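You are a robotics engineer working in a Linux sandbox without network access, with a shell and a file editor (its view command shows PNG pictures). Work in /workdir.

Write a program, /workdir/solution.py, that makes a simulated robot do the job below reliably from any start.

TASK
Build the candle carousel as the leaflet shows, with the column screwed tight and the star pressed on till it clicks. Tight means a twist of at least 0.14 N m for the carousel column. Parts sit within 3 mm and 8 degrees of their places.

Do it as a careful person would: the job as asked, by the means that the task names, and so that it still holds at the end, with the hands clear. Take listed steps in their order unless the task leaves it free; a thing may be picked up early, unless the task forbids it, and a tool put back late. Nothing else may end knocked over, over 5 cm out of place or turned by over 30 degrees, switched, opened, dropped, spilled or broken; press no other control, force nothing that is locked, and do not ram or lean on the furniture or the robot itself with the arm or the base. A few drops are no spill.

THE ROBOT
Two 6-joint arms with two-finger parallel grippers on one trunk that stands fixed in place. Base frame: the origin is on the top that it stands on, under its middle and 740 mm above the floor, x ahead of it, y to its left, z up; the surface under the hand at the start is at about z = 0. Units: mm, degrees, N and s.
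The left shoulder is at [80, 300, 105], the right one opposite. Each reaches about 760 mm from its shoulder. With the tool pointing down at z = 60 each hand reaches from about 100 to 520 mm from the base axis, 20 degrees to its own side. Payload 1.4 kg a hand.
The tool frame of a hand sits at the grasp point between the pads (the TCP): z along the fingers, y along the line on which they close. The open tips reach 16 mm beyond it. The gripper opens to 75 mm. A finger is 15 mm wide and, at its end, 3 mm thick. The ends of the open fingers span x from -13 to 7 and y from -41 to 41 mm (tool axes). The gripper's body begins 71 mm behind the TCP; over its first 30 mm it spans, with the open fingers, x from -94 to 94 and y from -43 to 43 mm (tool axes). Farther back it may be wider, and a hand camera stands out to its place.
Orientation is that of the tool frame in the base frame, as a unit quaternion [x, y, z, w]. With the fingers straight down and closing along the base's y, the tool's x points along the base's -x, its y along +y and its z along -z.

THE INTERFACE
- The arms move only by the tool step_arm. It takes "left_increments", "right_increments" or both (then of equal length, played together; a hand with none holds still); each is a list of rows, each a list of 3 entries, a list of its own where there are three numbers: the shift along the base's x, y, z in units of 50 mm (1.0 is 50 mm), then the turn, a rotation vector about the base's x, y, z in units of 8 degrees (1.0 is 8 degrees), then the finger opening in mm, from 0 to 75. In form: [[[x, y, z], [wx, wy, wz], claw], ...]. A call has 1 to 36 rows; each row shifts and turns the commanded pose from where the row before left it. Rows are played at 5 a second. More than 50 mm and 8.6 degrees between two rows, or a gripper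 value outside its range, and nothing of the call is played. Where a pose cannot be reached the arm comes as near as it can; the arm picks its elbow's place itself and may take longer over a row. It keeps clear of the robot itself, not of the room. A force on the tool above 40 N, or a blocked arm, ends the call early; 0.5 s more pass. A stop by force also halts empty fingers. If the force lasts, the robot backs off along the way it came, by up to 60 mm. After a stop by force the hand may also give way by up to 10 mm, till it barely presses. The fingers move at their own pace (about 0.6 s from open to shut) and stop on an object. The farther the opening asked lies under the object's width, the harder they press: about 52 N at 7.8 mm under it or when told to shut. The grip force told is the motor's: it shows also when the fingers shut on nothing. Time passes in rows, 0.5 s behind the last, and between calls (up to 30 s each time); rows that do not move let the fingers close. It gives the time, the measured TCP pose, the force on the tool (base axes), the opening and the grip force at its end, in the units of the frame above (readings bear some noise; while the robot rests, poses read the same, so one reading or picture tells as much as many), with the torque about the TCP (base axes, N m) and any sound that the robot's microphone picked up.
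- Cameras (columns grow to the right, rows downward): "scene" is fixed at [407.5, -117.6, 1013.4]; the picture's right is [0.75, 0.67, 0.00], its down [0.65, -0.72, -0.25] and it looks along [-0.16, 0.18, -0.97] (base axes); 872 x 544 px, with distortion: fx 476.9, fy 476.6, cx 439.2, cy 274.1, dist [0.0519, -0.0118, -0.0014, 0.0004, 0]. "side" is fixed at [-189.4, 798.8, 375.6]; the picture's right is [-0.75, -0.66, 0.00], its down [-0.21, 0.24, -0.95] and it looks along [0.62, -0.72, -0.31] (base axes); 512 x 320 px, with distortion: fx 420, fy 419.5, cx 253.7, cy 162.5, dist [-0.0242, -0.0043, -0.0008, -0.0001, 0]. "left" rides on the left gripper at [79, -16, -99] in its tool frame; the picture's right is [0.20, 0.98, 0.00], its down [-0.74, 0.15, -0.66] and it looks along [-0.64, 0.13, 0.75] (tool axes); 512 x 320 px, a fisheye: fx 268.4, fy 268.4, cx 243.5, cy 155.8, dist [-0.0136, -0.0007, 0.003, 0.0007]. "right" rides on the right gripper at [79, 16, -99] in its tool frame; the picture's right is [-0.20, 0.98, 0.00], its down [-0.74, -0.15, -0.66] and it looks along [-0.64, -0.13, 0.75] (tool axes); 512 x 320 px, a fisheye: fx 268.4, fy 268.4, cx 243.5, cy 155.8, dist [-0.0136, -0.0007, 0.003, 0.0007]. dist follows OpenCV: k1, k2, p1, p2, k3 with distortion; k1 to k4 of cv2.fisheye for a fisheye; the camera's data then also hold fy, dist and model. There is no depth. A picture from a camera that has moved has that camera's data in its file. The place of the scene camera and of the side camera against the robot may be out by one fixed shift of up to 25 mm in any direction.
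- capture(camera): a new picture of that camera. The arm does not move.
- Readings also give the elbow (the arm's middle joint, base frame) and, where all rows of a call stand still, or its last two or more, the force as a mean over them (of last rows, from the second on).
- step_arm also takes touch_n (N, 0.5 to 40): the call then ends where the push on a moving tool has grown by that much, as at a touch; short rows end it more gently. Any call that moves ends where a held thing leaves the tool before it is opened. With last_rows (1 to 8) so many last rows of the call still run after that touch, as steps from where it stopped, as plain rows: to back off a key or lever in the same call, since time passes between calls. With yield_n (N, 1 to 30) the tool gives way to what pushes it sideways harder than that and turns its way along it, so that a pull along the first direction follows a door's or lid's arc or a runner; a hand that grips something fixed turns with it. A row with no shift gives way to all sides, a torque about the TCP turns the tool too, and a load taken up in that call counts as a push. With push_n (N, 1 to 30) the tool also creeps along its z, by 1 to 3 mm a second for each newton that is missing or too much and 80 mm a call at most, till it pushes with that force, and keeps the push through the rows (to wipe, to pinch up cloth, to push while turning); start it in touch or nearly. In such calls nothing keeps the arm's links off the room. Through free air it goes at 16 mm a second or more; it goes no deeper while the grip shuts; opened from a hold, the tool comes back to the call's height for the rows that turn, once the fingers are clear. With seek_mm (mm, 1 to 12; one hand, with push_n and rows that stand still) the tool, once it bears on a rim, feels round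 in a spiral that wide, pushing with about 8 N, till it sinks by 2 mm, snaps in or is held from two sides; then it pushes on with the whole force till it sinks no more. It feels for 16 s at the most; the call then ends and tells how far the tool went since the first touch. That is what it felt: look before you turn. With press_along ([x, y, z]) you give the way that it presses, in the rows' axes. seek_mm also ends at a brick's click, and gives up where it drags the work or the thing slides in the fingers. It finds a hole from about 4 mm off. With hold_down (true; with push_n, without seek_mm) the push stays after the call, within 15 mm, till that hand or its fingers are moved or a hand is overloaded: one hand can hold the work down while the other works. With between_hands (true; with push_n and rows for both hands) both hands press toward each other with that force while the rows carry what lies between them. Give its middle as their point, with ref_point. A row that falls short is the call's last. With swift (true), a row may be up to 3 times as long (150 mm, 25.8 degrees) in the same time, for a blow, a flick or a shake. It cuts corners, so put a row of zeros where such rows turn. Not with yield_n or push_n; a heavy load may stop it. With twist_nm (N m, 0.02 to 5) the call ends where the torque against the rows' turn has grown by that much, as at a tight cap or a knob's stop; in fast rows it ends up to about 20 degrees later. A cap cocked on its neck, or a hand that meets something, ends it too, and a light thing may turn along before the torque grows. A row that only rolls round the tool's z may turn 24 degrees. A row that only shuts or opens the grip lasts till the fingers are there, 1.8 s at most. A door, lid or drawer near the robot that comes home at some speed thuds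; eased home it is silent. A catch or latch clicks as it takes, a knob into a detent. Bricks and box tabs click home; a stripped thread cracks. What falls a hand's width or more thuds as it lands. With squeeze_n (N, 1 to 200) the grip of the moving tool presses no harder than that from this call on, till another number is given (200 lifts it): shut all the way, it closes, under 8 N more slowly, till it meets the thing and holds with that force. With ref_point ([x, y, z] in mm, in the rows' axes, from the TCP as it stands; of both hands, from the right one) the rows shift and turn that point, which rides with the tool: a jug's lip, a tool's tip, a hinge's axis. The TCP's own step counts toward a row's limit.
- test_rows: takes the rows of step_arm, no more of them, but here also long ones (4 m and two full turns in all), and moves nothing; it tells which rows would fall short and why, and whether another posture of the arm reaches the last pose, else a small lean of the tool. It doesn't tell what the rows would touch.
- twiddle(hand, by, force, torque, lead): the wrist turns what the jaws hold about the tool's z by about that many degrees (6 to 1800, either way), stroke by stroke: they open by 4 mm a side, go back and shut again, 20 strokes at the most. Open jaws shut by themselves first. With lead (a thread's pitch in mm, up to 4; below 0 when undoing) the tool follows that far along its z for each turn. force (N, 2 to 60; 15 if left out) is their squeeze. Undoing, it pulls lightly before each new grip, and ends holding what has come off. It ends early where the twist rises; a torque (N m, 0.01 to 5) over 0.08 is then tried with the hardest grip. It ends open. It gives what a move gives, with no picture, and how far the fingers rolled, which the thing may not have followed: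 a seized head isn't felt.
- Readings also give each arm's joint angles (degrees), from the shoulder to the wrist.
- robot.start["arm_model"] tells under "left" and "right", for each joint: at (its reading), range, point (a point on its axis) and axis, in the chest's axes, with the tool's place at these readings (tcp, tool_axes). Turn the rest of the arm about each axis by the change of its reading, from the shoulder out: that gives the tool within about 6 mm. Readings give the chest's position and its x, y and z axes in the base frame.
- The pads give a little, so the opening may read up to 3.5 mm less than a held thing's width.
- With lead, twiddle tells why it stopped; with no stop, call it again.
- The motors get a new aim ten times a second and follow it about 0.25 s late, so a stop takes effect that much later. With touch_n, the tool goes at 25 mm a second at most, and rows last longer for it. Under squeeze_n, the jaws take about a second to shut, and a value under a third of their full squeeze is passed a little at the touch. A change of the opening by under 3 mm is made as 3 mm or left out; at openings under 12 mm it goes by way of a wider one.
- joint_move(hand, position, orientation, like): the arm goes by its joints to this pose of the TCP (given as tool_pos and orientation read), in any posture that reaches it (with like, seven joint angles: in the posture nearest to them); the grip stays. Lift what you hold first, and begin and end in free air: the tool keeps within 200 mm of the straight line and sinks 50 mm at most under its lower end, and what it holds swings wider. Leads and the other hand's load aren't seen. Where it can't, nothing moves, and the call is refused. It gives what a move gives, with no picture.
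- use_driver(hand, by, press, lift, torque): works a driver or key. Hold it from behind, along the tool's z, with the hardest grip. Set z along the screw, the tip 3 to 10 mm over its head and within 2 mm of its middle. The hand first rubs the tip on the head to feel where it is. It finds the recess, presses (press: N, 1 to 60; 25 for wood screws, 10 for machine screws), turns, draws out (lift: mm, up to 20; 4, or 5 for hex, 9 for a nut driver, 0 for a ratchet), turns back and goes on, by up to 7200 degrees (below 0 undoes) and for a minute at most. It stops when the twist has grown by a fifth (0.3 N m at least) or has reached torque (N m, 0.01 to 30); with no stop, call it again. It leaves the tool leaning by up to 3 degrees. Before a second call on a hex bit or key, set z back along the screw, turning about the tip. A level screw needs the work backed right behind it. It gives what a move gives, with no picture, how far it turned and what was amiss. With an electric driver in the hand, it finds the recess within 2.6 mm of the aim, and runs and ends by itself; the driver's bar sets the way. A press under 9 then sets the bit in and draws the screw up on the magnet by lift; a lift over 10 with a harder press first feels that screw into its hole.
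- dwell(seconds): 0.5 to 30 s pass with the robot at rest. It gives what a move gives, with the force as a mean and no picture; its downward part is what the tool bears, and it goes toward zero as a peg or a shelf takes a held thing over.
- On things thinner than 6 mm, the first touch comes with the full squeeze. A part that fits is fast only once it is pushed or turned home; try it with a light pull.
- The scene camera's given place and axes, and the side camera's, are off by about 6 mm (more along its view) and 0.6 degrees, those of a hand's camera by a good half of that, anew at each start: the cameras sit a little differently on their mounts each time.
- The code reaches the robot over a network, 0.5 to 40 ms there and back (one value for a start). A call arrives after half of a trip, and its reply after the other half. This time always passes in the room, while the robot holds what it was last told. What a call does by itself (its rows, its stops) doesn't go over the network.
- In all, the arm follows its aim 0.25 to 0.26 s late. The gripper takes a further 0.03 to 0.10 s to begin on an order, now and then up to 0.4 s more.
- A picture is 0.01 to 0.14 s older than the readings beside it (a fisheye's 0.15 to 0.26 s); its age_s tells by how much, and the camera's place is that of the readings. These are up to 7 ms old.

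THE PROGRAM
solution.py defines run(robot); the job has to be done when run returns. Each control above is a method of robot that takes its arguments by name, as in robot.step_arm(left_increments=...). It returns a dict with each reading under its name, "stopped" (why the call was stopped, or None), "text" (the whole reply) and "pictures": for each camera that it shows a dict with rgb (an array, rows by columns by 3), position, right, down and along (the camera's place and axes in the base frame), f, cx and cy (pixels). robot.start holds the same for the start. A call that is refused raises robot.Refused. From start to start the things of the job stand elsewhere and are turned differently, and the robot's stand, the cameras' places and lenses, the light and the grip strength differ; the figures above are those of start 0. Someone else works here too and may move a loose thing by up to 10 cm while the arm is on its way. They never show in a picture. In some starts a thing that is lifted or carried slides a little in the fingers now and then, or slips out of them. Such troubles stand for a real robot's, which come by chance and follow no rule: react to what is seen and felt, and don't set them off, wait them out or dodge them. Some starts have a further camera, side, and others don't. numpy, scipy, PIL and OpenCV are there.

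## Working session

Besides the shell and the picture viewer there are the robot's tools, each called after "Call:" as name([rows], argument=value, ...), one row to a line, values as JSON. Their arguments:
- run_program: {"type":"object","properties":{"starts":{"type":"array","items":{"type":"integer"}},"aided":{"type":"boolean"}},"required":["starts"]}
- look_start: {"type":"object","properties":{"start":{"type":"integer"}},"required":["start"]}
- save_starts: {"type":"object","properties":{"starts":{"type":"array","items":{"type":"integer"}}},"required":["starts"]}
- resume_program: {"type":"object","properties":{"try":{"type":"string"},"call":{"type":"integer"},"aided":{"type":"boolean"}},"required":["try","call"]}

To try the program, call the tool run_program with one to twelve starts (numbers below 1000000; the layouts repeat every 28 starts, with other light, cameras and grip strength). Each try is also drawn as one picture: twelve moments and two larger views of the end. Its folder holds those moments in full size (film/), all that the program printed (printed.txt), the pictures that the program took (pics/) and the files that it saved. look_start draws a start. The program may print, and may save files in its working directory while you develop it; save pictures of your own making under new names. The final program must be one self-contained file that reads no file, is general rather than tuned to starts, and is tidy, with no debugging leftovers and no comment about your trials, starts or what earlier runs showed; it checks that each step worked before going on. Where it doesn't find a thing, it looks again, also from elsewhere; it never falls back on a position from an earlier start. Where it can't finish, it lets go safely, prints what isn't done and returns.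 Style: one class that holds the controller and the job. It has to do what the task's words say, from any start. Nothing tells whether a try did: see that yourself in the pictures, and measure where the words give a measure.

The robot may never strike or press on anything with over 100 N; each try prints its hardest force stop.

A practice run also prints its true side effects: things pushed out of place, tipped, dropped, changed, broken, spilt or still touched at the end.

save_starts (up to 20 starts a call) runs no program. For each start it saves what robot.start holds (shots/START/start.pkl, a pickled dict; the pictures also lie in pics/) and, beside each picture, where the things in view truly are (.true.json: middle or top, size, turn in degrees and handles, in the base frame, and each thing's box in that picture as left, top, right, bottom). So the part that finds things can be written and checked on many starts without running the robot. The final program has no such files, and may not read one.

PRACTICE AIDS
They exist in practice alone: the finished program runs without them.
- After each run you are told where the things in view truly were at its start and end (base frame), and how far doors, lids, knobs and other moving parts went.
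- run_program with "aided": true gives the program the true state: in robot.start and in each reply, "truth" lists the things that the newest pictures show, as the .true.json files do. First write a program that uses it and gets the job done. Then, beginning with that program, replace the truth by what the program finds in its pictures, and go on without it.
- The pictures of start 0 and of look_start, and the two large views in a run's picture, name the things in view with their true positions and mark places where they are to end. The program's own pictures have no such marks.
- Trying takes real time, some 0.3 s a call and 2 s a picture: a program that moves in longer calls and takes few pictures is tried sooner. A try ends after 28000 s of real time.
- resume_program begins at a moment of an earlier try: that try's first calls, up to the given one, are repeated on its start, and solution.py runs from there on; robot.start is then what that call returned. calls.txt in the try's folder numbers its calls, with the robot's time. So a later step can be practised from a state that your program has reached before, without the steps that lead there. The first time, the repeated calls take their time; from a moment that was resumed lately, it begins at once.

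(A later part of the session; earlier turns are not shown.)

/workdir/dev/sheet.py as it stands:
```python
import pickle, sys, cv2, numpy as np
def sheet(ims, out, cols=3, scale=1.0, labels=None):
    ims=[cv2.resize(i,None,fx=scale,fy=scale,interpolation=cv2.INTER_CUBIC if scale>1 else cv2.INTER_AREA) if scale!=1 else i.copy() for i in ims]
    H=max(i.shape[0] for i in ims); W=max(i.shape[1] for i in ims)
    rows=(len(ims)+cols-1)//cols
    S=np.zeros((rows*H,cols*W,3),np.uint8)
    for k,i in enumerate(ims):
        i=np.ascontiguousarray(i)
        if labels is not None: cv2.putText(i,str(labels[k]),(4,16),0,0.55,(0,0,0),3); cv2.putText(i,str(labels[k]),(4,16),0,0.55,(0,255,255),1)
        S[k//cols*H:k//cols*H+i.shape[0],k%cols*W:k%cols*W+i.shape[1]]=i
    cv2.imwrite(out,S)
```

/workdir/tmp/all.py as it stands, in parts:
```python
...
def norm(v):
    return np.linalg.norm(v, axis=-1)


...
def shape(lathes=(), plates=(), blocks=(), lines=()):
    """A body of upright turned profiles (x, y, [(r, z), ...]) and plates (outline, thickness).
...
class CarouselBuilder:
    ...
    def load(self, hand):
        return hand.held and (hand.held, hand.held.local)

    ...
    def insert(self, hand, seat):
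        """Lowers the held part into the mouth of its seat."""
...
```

Call:
run_program(starts=[28,36,41,47,49,53,59], aided=true)

```text
start 28: the program ran to its end; ended at 53 s after 28 calls; force stops 0; side effects: none; picture: runs/021_start28/film.png
truly, at the start (base frame, mm): carousel dish middle [316.0, 99.0, 21.0], turned -78.0 degrees; short red candle middle [270.0, 416.0, 51.0], turned -90.0 degrees; short red candle middle [270.0, 372.0, 51.0], turned -90.0 degrees; short red candle middle [270.0, 328.0, 51.0], turned -90.0 degrees; short red candle middle [270.0, 284.0, 51.0], turned -90.0 degrees; bell yoke middle [259.0, -118.0, 23.0], turned -17.0 degrees; chime bell middle [216.0, -197.0, 20.0], turned 78.0 degrees; chime bell middle [374.0, -283.0, 20.0], turned -86.0 degrees; carousel collar middle [379.0, 306.0, 19.0], turned 54.0 degrees; vane wheel middle [496.0, -212.0, 19.0], turned 115.0 degrees; carousel column middle [430.0, -45.0, 97.0], turned -90.0 degrees; top star middle [328.0, 465.0, 15.0], turned -45.0 degrees; candle rack middle [270.0, 350.0, 18.0], turned -90.0 degrees; carousel leaflet middle [600.0, 301.0, 133.0], turned -89.0 degrees; blue prep board middle [340.0, 100.0, 4.0], turned -90.0 degrees
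truly, at the end (base frame, mm): carousel dish middle [316.0, 99.0, 21.0], turned -78.0 degrees; short red candle middle [270.0, 416.0, 51.0], turned -90.0 degrees; short red candle middle [270.0, 372.0, 51.0], turned -90.0 degrees; short red candle middle [270.0, 328.0, 51.0], turned -90.0 degrees; short red candle middle [270.0, 284.0, 51.0], turned -90.0 degrees; bell yoke middle [259.0, -118.0, 23.0], turned -17.0 degrees; chime bell middle [216.0, -197.0, 20.0], turned 78.0 degrees; chime bell middle [374.0, -283.0, 20.0], turned -86.0 degrees; carousel collar middle [379.0, 306.0, 19.0], turned 54.0 degrees; vane wheel middle [496.0, -212.0, 19.0], turned 115.0 degrees; carousel column middle [430.0, -45.0, 97.0], turned -90.0 degrees; top star middle [328.0, 465.0, 15.0], turned -45.0 degrees; candle rack middle [270.0, 350.0, 18.0], turned -90.0 degrees; blue prep board middle [340.0, 100.0, 4.0], turned -90.0 degrees; carousel leaflet middle [600.0, 301.0, 133.0], turned -89.0 degrees

start 36: the program ran to its end; ended at 53 s after 28 calls; force stops 0; side effects: none; picture: runs/021_start36/film.png
truly, at the start (base frame, mm): carousel dish middle [311.0, -28.0, 21.0], turned -13.0 degrees; short red candle middle [220.0, 266.0, 51.0], turned -90.0 degrees; short red candle middle [220.0, 222.0, 51.0], turned -90.0 degrees; short red candle middle [220.0, 178.0, 51.0], turned -90.0 degrees; short red candle middle [220.0, 134.0, 51.0], turned -90.0 degrees; bell yoke middle [250.0, -194.0, 23.0], turned -169.0 degrees; chime bell middle [172.0, -463.0, 17.0], turned -160.0 degrees; chime bell middle [208.0, -266.0, 20.0], turned 110.0 degrees; carousel collar middle [289.0, 297.0, 19.0], turned -139.0 degrees; vane wheel middle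 [399.0, -400.0, 20.0], turned 75.0 degrees; carousel column middle [380.0, -195.0, 97.0], turned -90.0 degrees; top star middle [359.0, 177.0, 15.0], turned 7.0 degrees; candle rack middle [220.0, 200.0, 18.0], turned -90.0 degrees; carousel leaflet middle [548.0, 95.0, 133.0], turned -91.0 degrees; blue prep board middle [290.0, -50.0, 4.0], turned -90.0 degrees
truly, at the end (base frame, mm): carousel dish middle [311.0, -28.0, 21.0], turned -13.0 degrees; short red candle middle [220.0, 266.0, 51.0], turned -90.0 degrees; short red candle middle [220.0, 222.0, 51.0], turned -90.0 degrees; short red candle middle [220.0, 178.0, 51.0], turned -90.0 degrees; short red candle middle [220.0, 134.0, 51.0], turned -90.0 degrees; bell yoke middle [250.0, -194.0, 23.0], turned -169.0 degrees; chime bell middle [172.0, -463.0, 17.0], turned -160.0 degrees; chime bell middle [208.0, -266.0, 20.0], turned 110.0 degrees; carousel collar middle [289.0, 297.0, 19.0], turned -139.0 degrees; vane wheel middle [399.0, -400.0, 20.0], turned 75.0 degrees; carousel column middle [380.0, -195.0, 97.0], turned -90.0 degrees; top star middle [359.0, 177.0, 15.0], turned 7.0 degrees; candle rack middle [220.0, 200.0, 18.0], turned -90.0 degrees; blue prep board middle [290.0, -50.0, 4.0], turned -90.0 degrees

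start 41: the program ran to its end; ended at 53 s after 28 calls; force stops 0; side effects: none; picture: runs/021_start41/film.png
truly, at the start (base frame, mm): carousel dish middle [340.0, 100.0, 21.0], turned -90.0 degrees; short red candle middle [270.0, 416.0, 51.0], turned -90.0 degrees; short red candle middle [270.0, 372.0, 51.0], turned -90.0 degrees; short red candle middle [270.0, 328.0, 51.0], turned -90.0 degrees; short red candle middle [270.0, 284.0, 51.0], turned -90.0 degrees; bell yoke middle [181.0, -117.0, 20.0], turned -75.0 degrees; chime bell middle [461.0, -113.0, 20.0], turned 57.0 degrees; chime bell middle [347.0, -151.0, 20.0], turned -104.0 degrees; carousel collar middle [324.0, 395.0, 19.0], turned 113.0 degrees; vane wheel middle [479.0, -238.0, 20.0], turned -116.0 degrees; carousel column middle [430.0, -45.0, 97.0], turned -90.0 degrees; top star middle [429.0, 428.0, 15.0], turned -166.0 degrees; candle rack middle [270.0, 350.0, 18.0], turned -90.0 degrees; carousel leaflet middle [606.0, 348.0, 133.0], turned -91.0 degrees; blue prep board middle [340.0, 100.0, 4.0], turned -90.0 degrees
truly, at the end (base frame, mm): carousel dish middle [340.0, 100.0, 21.0], turned -90.0 degrees; short red candle middle [270.0, 416.0, 51.0], turned -90.0 degrees; short red candle middle [270.0, 372.0, 51.0], turned -90.0 degrees; short red candle middle [270.0, 328.0, 51.0], turned -90.0 degrees; short red candle middle [270.0, 284.0, 51.0], turned -90.0 degrees; bell yoke middle [181.0, -117.0, 20.0], turned -75.0 degrees; chime bell middle [461.0, -113.0, 20.0], turned 57.0 degrees; chime bell middle [347.0, -151.0, 20.0], turned -104.0 degrees; carousel collar middle [324.0, 395.0, 19.0], turned 113.0 degrees; vane wheel middle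 [479.0, -238.0, 20.0], turned -116.0 degrees; carousel column middle [430.0, -45.0, 97.0], turned -90.0 degrees; top star middle [429.0, 428.0, 15.0], turned -166.0 degrees; candle rack middle [270.0, 350.0, 18.0], turned -90.0 degrees; blue prep board middle [340.0, 100.0, 4.0], turned -90.0 degrees; carousel leaflet middle [606.0, 348.0, 133.0], turned -91.0 degrees

start 47: the program ran to its end; ended at 52 s after 28 calls; force stops 0; side effects: none; picture: runs/021_start47/film.png
truly, at the start (base frame, mm): carousel dish middle [349.0, 183.0, 21.0], turned 10.0 degrees; short red candle middle [247.0, 492.0, 51.0], turned -89.0 degrees; short red candle middle [248.0, 448.0, 51.0], turned -89.0 degrees; short red candle middle [248.0, 404.0, 51.0], turned -89.0 degrees; short red candle middle [249.0, 360.0, 51.0], turned -89.0 degrees; bell yoke middle [180.0, 60.0, 23.0], turned -75.0 degrees; chime bell middle [197.0, -234.0, 18.0], turned 70.0 degrees; chime bell middle [306.0, -89.0, 20.0], turned -10.0 degrees; carousel collar middle [440.0, 421.0, 19.0], turned 103.0 degrees; vane wheel middle [197.0, -110.0, 20.0], turned -7.0 degrees; carousel column middle [414.0, 33.0, 97.0], turned -89.0 degrees; top star middle [351.0, 378.0, 15.0], turned 136.0 degrees; blue prep board middle [322.0, 177.0, 4.0], turned -89.0 degrees; carousel leaflet middle [603.0, 286.0, 133.0], turned -90.0 degrees; candle rack middle [248.0, 426.0, 18.0], turned -89.0 degrees
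truly, at the end (base frame, mm): carousel dish middle [349.0, 183.0, 21.0], turned 10.0 degrees; short red candle middle [247.0, 492.0, 51.0], turned -89.0 degrees; short red candle middle [248.0, 448.0, 51.0], turned -89.0 degrees; short red candle middle [248.0, 404.0, 51.0], turned -89.0 degrees; short red candle middle [249.0, 360.0, 51.0], turned -89.0 degrees; bell yoke middle [180.0, 60.0, 23.0], turned -75.0 degrees; chime bell middle [197.0, -234.0, 18.0], turned 70.0 degrees; chime bell middle [306.0, -89.0, 20.0], turned -10.0 degrees; carousel collar middle [440.0, 421.0, 19.0], turned 103.0 degrees; vane wheel middle [197.0, -110.0, 20.0], turned -7.0 degrees; carousel column middle [414.0, 33.0, 97.0], turned -89.0 degrees; top star middle [351.0, 378.0, 15.0], turned 136.0 degrees; candle rack middle [248.0, 426.0, 18.0], turned -89.0 degrees; blue prep board middle [322.0, 177.0, 4.0], turned -89.0 degrees; carousel leaflet middle [603.0, 286.0, 133.0], turned -90.0 degrees

start 49: the program ran to its end; ended at 53 s after 28 calls; force stops 0; side effects: none; picture: runs/021_start49/film.png
truly, at the start (base frame, mm): carousel dish middle [340.0, 0.0, 21.0], turned -90.0 degrees; short red candle middle [270.0, 316.0, 51.0], turned -90.0 degrees; short red candle middle [270.0, 272.0, 51.0], turned -90.0 degrees; short red candle middle [270.0, 228.0, 51.0], turned -90.0 degrees; short red candle middle [270.0, 184.0, 51.0], turned -90.0 degrees; bell yoke middle [191.0, -237.0, 23.0], turned -87.0 degrees; chime bell middle [286.0, -238.0, 20.0], turned -139.0 degrees; chime bell middle [290.0, -408.0, 18.0], turned 18.0 degrees; carousel collar middle [388.0, 131.0, 19.0], turned -154.0 degrees; vane wheel middle [456.0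, -324.0, 20.0], turned -106.0 degrees; carousel column middle [430.0, -145.0, 97.0], turned -90.0 degrees; top star middle [422.0, 172.0, 15.0], turned -166.0 degrees; candle rack middle [270.0, 250.0, 18.0], turned -90.0 degrees; carousel leaflet middle [592.0, 220.0, 133.0], turned -91.0 degrees; blue prep board middle [340.0, 0.0, 4.0], turned -90.0 degrees; large fountain tier middle [265.0, -330.0, -209.0], turned -90.0 degrees
truly, at the end (base frame, mm): carousel dish middle [340.0, 0.0, 21.0], turned -90.0 degrees; short red candle middle [270.0, 316.0, 51.0], turned -90.0 degrees; short red candle middle [270.0, 272.0, 51.0], turned -90.0 degrees; short red candle middle [270.0, 228.0, 51.0], turned -90.0 degrees; short red candle middle [270.0, 184.0, 51.0], turned -90.0 degrees; bell yoke middle [191.0, -237.0, 23.0], turned -87.0 degrees; chime bell middle [286.0, -238.0, 20.0], turned -139.0 degrees; chime bell middle [290.0, -408.0, 18.0], turned 18.0 degrees; carousel collar middle [388.0, 131.0, 19.0], turned -154.0 degrees; vane wheel middle [456.0, -324.0, 20.0], turned -106.0 degrees; carousel column middle [430.0, -145.0, 97.0], turned -90.0 degrees; top star middle [422.0, 172.0, 15.0], turned -166.0 degrees; candle rack middle [270.0, 250.0, 18.0], turned -90.0 degrees; carousel leaflet middle [592.0, 220.0, 133.0], turned -91.0 degrees

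start 53: the program ran to its end; ended at 53 s after 28 calls; force stops 0; side effects: none; picture: runs/021_start53/film.png
truly, at the start (base frame, mm): carousel dish middle [290.0, 150.0, 21.0], turned -90.0 degrees; short red candle middle [220.0, 466.0, 51.0], turned -90.0 degrees; short red candle middle [220.0, 422.0, 51.0], turned -90.0 degrees; short red candle middle [220.0, 378.0, 51.0], turned -90.0 degrees; short red candle middle [220.0, 334.0, 51.0], turned -90.0 degrees; bell yoke middle [153.0, -6.0, 23.0], turned -169.0 degrees; chime bell middle [147.0, -226.0, 20.0], turned 93.0 degrees; chime bell middle [263.0, -224.0, 20.0], turned 89.0 degrees; carousel collar middle [381.0, 483.0, 19.0], turned -73.0 degrees; vane wheel middle [434.0, -167.0, 20.0], turned -128.0 degrees; carousel column middle [380.0, 5.0, 97.0], turned -90.0 degrees; top star middle [305.0, 532.0, 15.0], turned -83.0 degrees; candle rack middle [220.0, 400.0, 18.0], turned -90.0 degrees; carousel leaflet middle [543.0, 354.0, 133.0], turned -90.0 degrees; blue prep board middle [290.0, 150.0, 4.0], turned -90.0 degrees
truly, at the end (base frame, mm): carousel dish middle [290.0, 150.0, 21.0], turned -90.0 degrees; short red candle middle [220.0, 466.0, 51.0], turned -90.0 degrees; short red candle middle [220.0, 422.0, 51.0], turned -90.0 degrees; short red candle middle [220.0, 378.0, 51.0], turned -90.0 degrees; short red candle middle [220.0, 334.0, 51.0], turned -90.0 degrees; bell yoke middle [153.0, -6.0, 23.0], turned -169.0 degrees; chime bell middle [147.0, -226.0, 20.0], turned 93.0 degrees; chime bell middle [263.0, -224.0, 20.0], turned 89.0 degrees; carousel collar middle [381.0, 483.0, 19.0], turned -73.0 degrees; vane wheel middle [434.0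, -167.0, 20.0], turned -128.0 degrees; carousel column middle [380.0, 5.0, 97.0], turned -90.0 degrees; top star middle [305.0, 532.0, 15.0], turned -83.0 degrees; candle rack middle [220.0, 400.0, 18.0], turned -90.0 degrees; blue prep board middle [290.0, 150.0, 4.0], turned -90.0 degrees; carousel leaflet middle [543.0, 354.0, 133.0], turned -90.0 degrees

start 59: the program ran to its end; ended at 54 s after 28 calls; force stops 0; side effects: none; picture: runs/021_start59/film.png
truly, at the start (base frame, mm): carousel dish middle [282.0, -65.0, 21.0], turned -118.0 degrees; short red candle middle [220.0, 216.0, 51.0], turned -90.0 degrees; short red candle middle [220.0, 172.0, 51.0], turned -90.0 degrees; short red candle middle [220.0, 128.0, 51.0], turned -90.0 degrees; short red candle middle [220.0, 84.0, 51.0], turned -90.0 degrees; bell yoke middle [128.0, -243.0, 18.0], turned 94.0 degrees; chime bell middle [145.0, -479.0, 20.0], turned 69.0 degrees; chime bell middle [180.0, -336.0, 20.0], turned -88.0 degrees; carousel collar middle [406.0, 199.0, 19.0], turned -80.0 degrees; vane wheel middle [398.0, -380.0, 20.0], turned -42.0 degrees; carousel column middle [380.0, -245.0, 97.0], turned -90.0 degrees; top star middle [387.0, 252.0, 15.0], turned -39.0 degrees; carousel leaflet middle [545.0, 117.0, 133.0], turned -90.0 degrees; candle rack middle [220.0, 150.0, 18.0], turned -90.0 degrees; blue prep board middle [290.0, -100.0, 4.0], turned -90.0 degrees
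truly, at the end (base frame, mm): carousel dish middle [282.0, -65.0, 21.0], turned -118.0 degrees; short red candle middle [220.0, 216.0, 51.0], turned -90.0 degrees; short red candle middle [220.0, 172.0, 51.0], turned -90.0 degrees; short red candle middle [220.0, 128.0, 51.0], turned -90.0 degrees; short red candle middle [220.0, 84.0, 51.0], turned -90.0 degrees; bell yoke middle [128.0, -243.0, 18.0], turned 94.0 degrees; chime bell middle [145.0, -479.0, 20.0], turned 69.0 degrees; chime bell middle [180.0, -336.0, 20.0], turned -88.0 degrees; carousel collar middle [406.0, 199.0, 19.0], turned -80.0 degrees; vane wheel middle [398.0, -380.0, 20.0], turned -42.0 degrees; carousel column middle [380.0, -245.0, 97.0], turned -90.0 degrees; top star middle [387.0, 252.0, 15.0], turned -39.0 degrees; candle rack middle [220.0, 150.0, 18.0], turned -90.0 degrees; blue prep board middle [290.0, -100.0, 4.0], turned -90.0 degrees; carousel leaflet middle [545.0, 117.0, 133.0], turned -90.0 degrees
```

```bash
cd /workdir; python - <<'E'
import pickle,sys,cv2,glob; sys.path.insert(0,'dev')
from sheet import sheet
ims=[]
for f in sorted(glob.glob('runs/021*/data.pkl')):
    d=pickle.load(open(f,'rb')); ims+=[v['picture']['rgb'][:,:,::-1] for v in d['views'][:2]]
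sheet(ims,'tmp/a.png',4,0.52)
E
```

```text
(no output)
```

View /workdir/tmp/a.png

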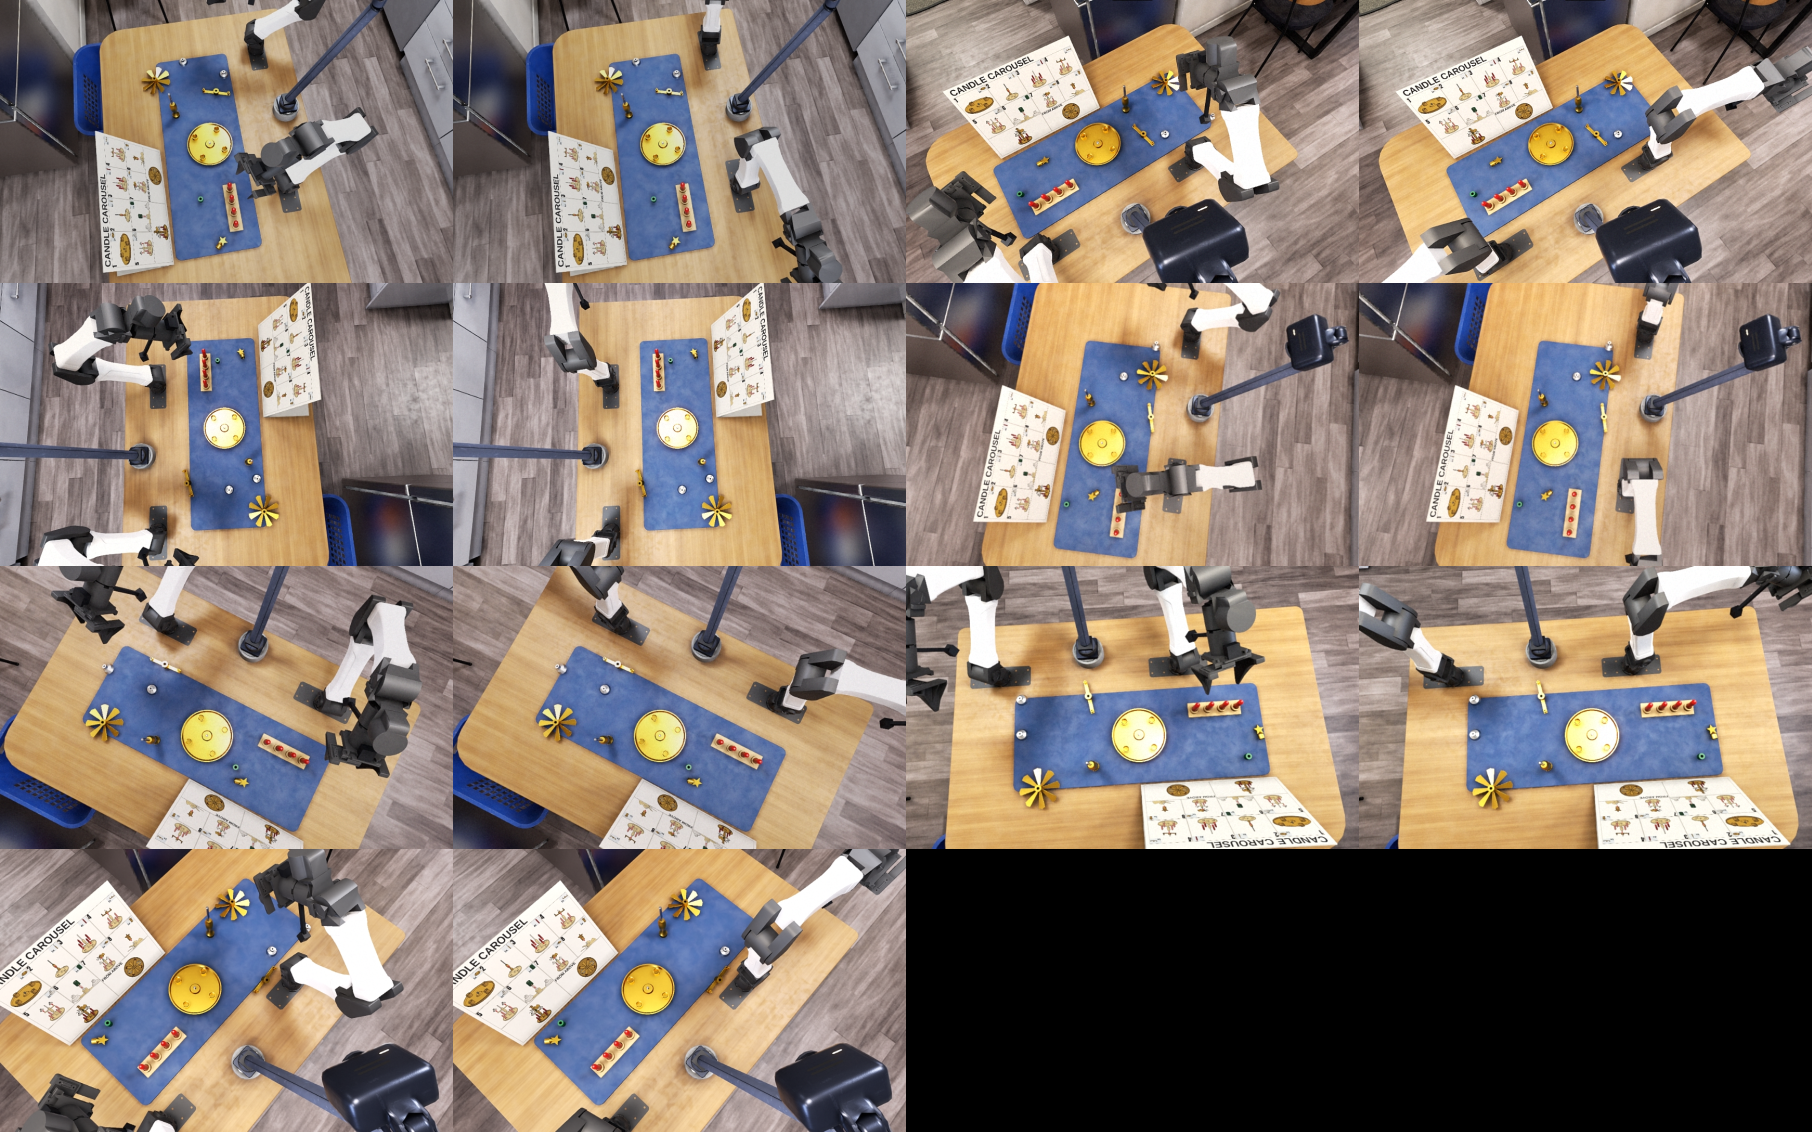

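```bash
cd /workdir; cat > tmp/t22.py <<'E'
import pickle,sys,cv2,glob,numpy as np; sys.path.insert(0,'/workdir/dev')
from sheet import sheet
def paints(rgb):
    hue,sat,val=cv2.split(cv2.cvtColor(cv2.GaussianBlur(rgb,(0,0),0.7).astype(np.float32)/255,cv2.COLOR_RGB2HSV))
    blue=(abs(hue-220)<28)&(sat>0.25)&(val>0.12)
    green=(abs(hue-150)<35)&(sat>0.35)&(val>0.1)
    red=(abs((hue+180)%360-177)<13)&(sat>0.55)&(val>0.2)
    warm=(abs(hue-38)<22)&(sat>0.2)
    chroma=cv2.GaussianBlur(rgb,(0,0),0.7).astype(np.float32)+10; chroma/=chroma.sum(2,keepdims=True)
    size=int(rgb.shape[1]/20)*2+1
    odd=np.linalg.norm(cv2.GaussianBlur(rgb,(0,0),0.7).astype(np.float32)-cv2.medianBlur(rgb,size),axis=2)>40
    brass=odd&((warm&(sat>0.35))|(val>0.8)&~blue)
    silver=odd&(sat<0.25)&(val>0.3)
    white=(sat<0.18)&(val>0.62)
    return blue,green,red,brass,silver,white
ims=[]
for f in sorted(glob.glob('/workdir/runs/02[01]*/data.pkl'))[:9]:
    d=pickle.load(open(f,'rb')); rgb=d['views'][0]['picture']['rgb']; o=np.zeros_like(rgb)
    b,g,r,br,si,w=paints(rgb)
    o[b]=(120,40,0); o[w]=(90,90,90); o[br]=(0,200,255); o[si]=(255,255,255); o[si&br]=(200,255,255); o[g]=(0,255,0); o[r]=(0,0,255); ims.append(o)
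sheet(ims,'/workdir/tmp/a.png',3,0.7)
E
python tmp/t22.py
```

```text
(no output)
```

View /workdir/tmp/a.png

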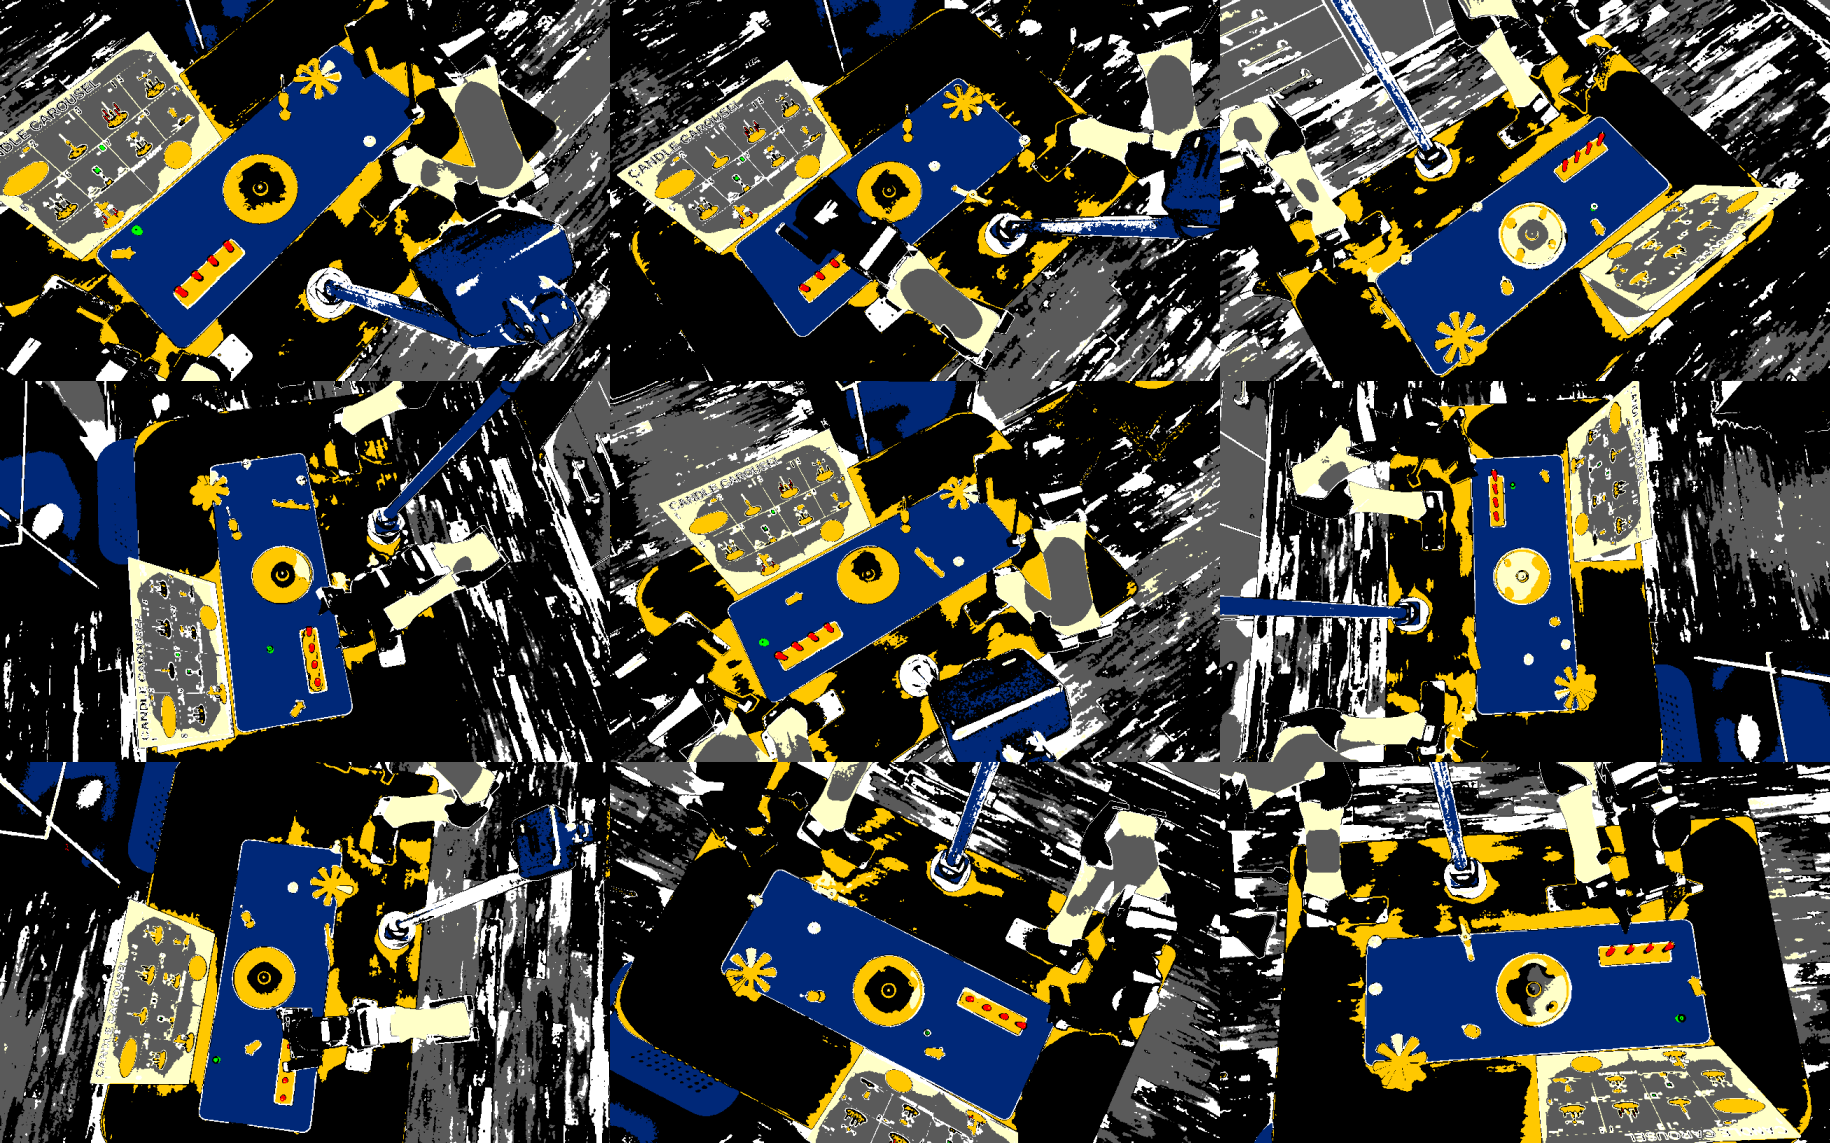

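```bash
cd /workdir; cat > tmp/t22.py <<'E'
import pickle,sys,cv2,glob,numpy as np; sys.path.insert(0,'/workdir/dev')
from sheet import sheet
def paints(rgb):
    hue,sat,val=cv2.split(cv2.cvtColor(cv2.GaussianBlur(rgb,(0,0),0.7).astype(np.float32)/255,cv2.COLOR_RGB2HSV))
    blue=(abs(hue-220)<28)&(sat>0.25)&(val>0.12)
    green=(abs(hue-150)<35)&(sat>0.35)&(val>0.1)
    red=(abs((hue+180)%360-177)<13)&(sat>0.55)&(val>0.2)
    warm=(abs(hue-40)<25)&(sat>0.25)&(val>0.15)
    h,s=np.median(hue[warm]),np.median(sat[warm]); print(round(h),round(s,2))
    wood=warm&(hue-h<6)&(abs(sat-s-0.03)<0.19)
    wood|=warm&(hue<h-1)&(sat<s+0.33)
    on=cv2.morphologyEx(blue.astype(np.uint8),cv2.MORPH_CLOSE,np.ones((31,31)))>0
    brass=warm&(~wood|on)|(val>0.85)&(sat<=0.25)
    silver=(sat<0.25)&(val>0.35)
    return blue,green,red,brass,silver
ims=[]
for f in sorted(glob.glob('/workdir/runs/02[01]*/data.pkl'))[:9]:
    d=pickle.load(open(f,'rb')); rgb=d['views'][0]['picture']['rgb']; o=np.zeros_like(rgb)
    b,g,r,br,si=paints(rgb)
    o[b]=(120,40,0); o[br]=(0,200,255); o[si]=(130,130,130); o[si&br]=(200,255,255); o[g]=(0,255,0); o[r]=(0,0,255); ims.append(o)
sheet(ims,'/workdir/tmp/a.png',3,0.7)
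E
python tmp/t22.py
```

```text
36 0.46
33 0.49
35 0.41
37 0.4
35 0.47
34 0.45
34 0.46
34 0.43
36 0.45
```

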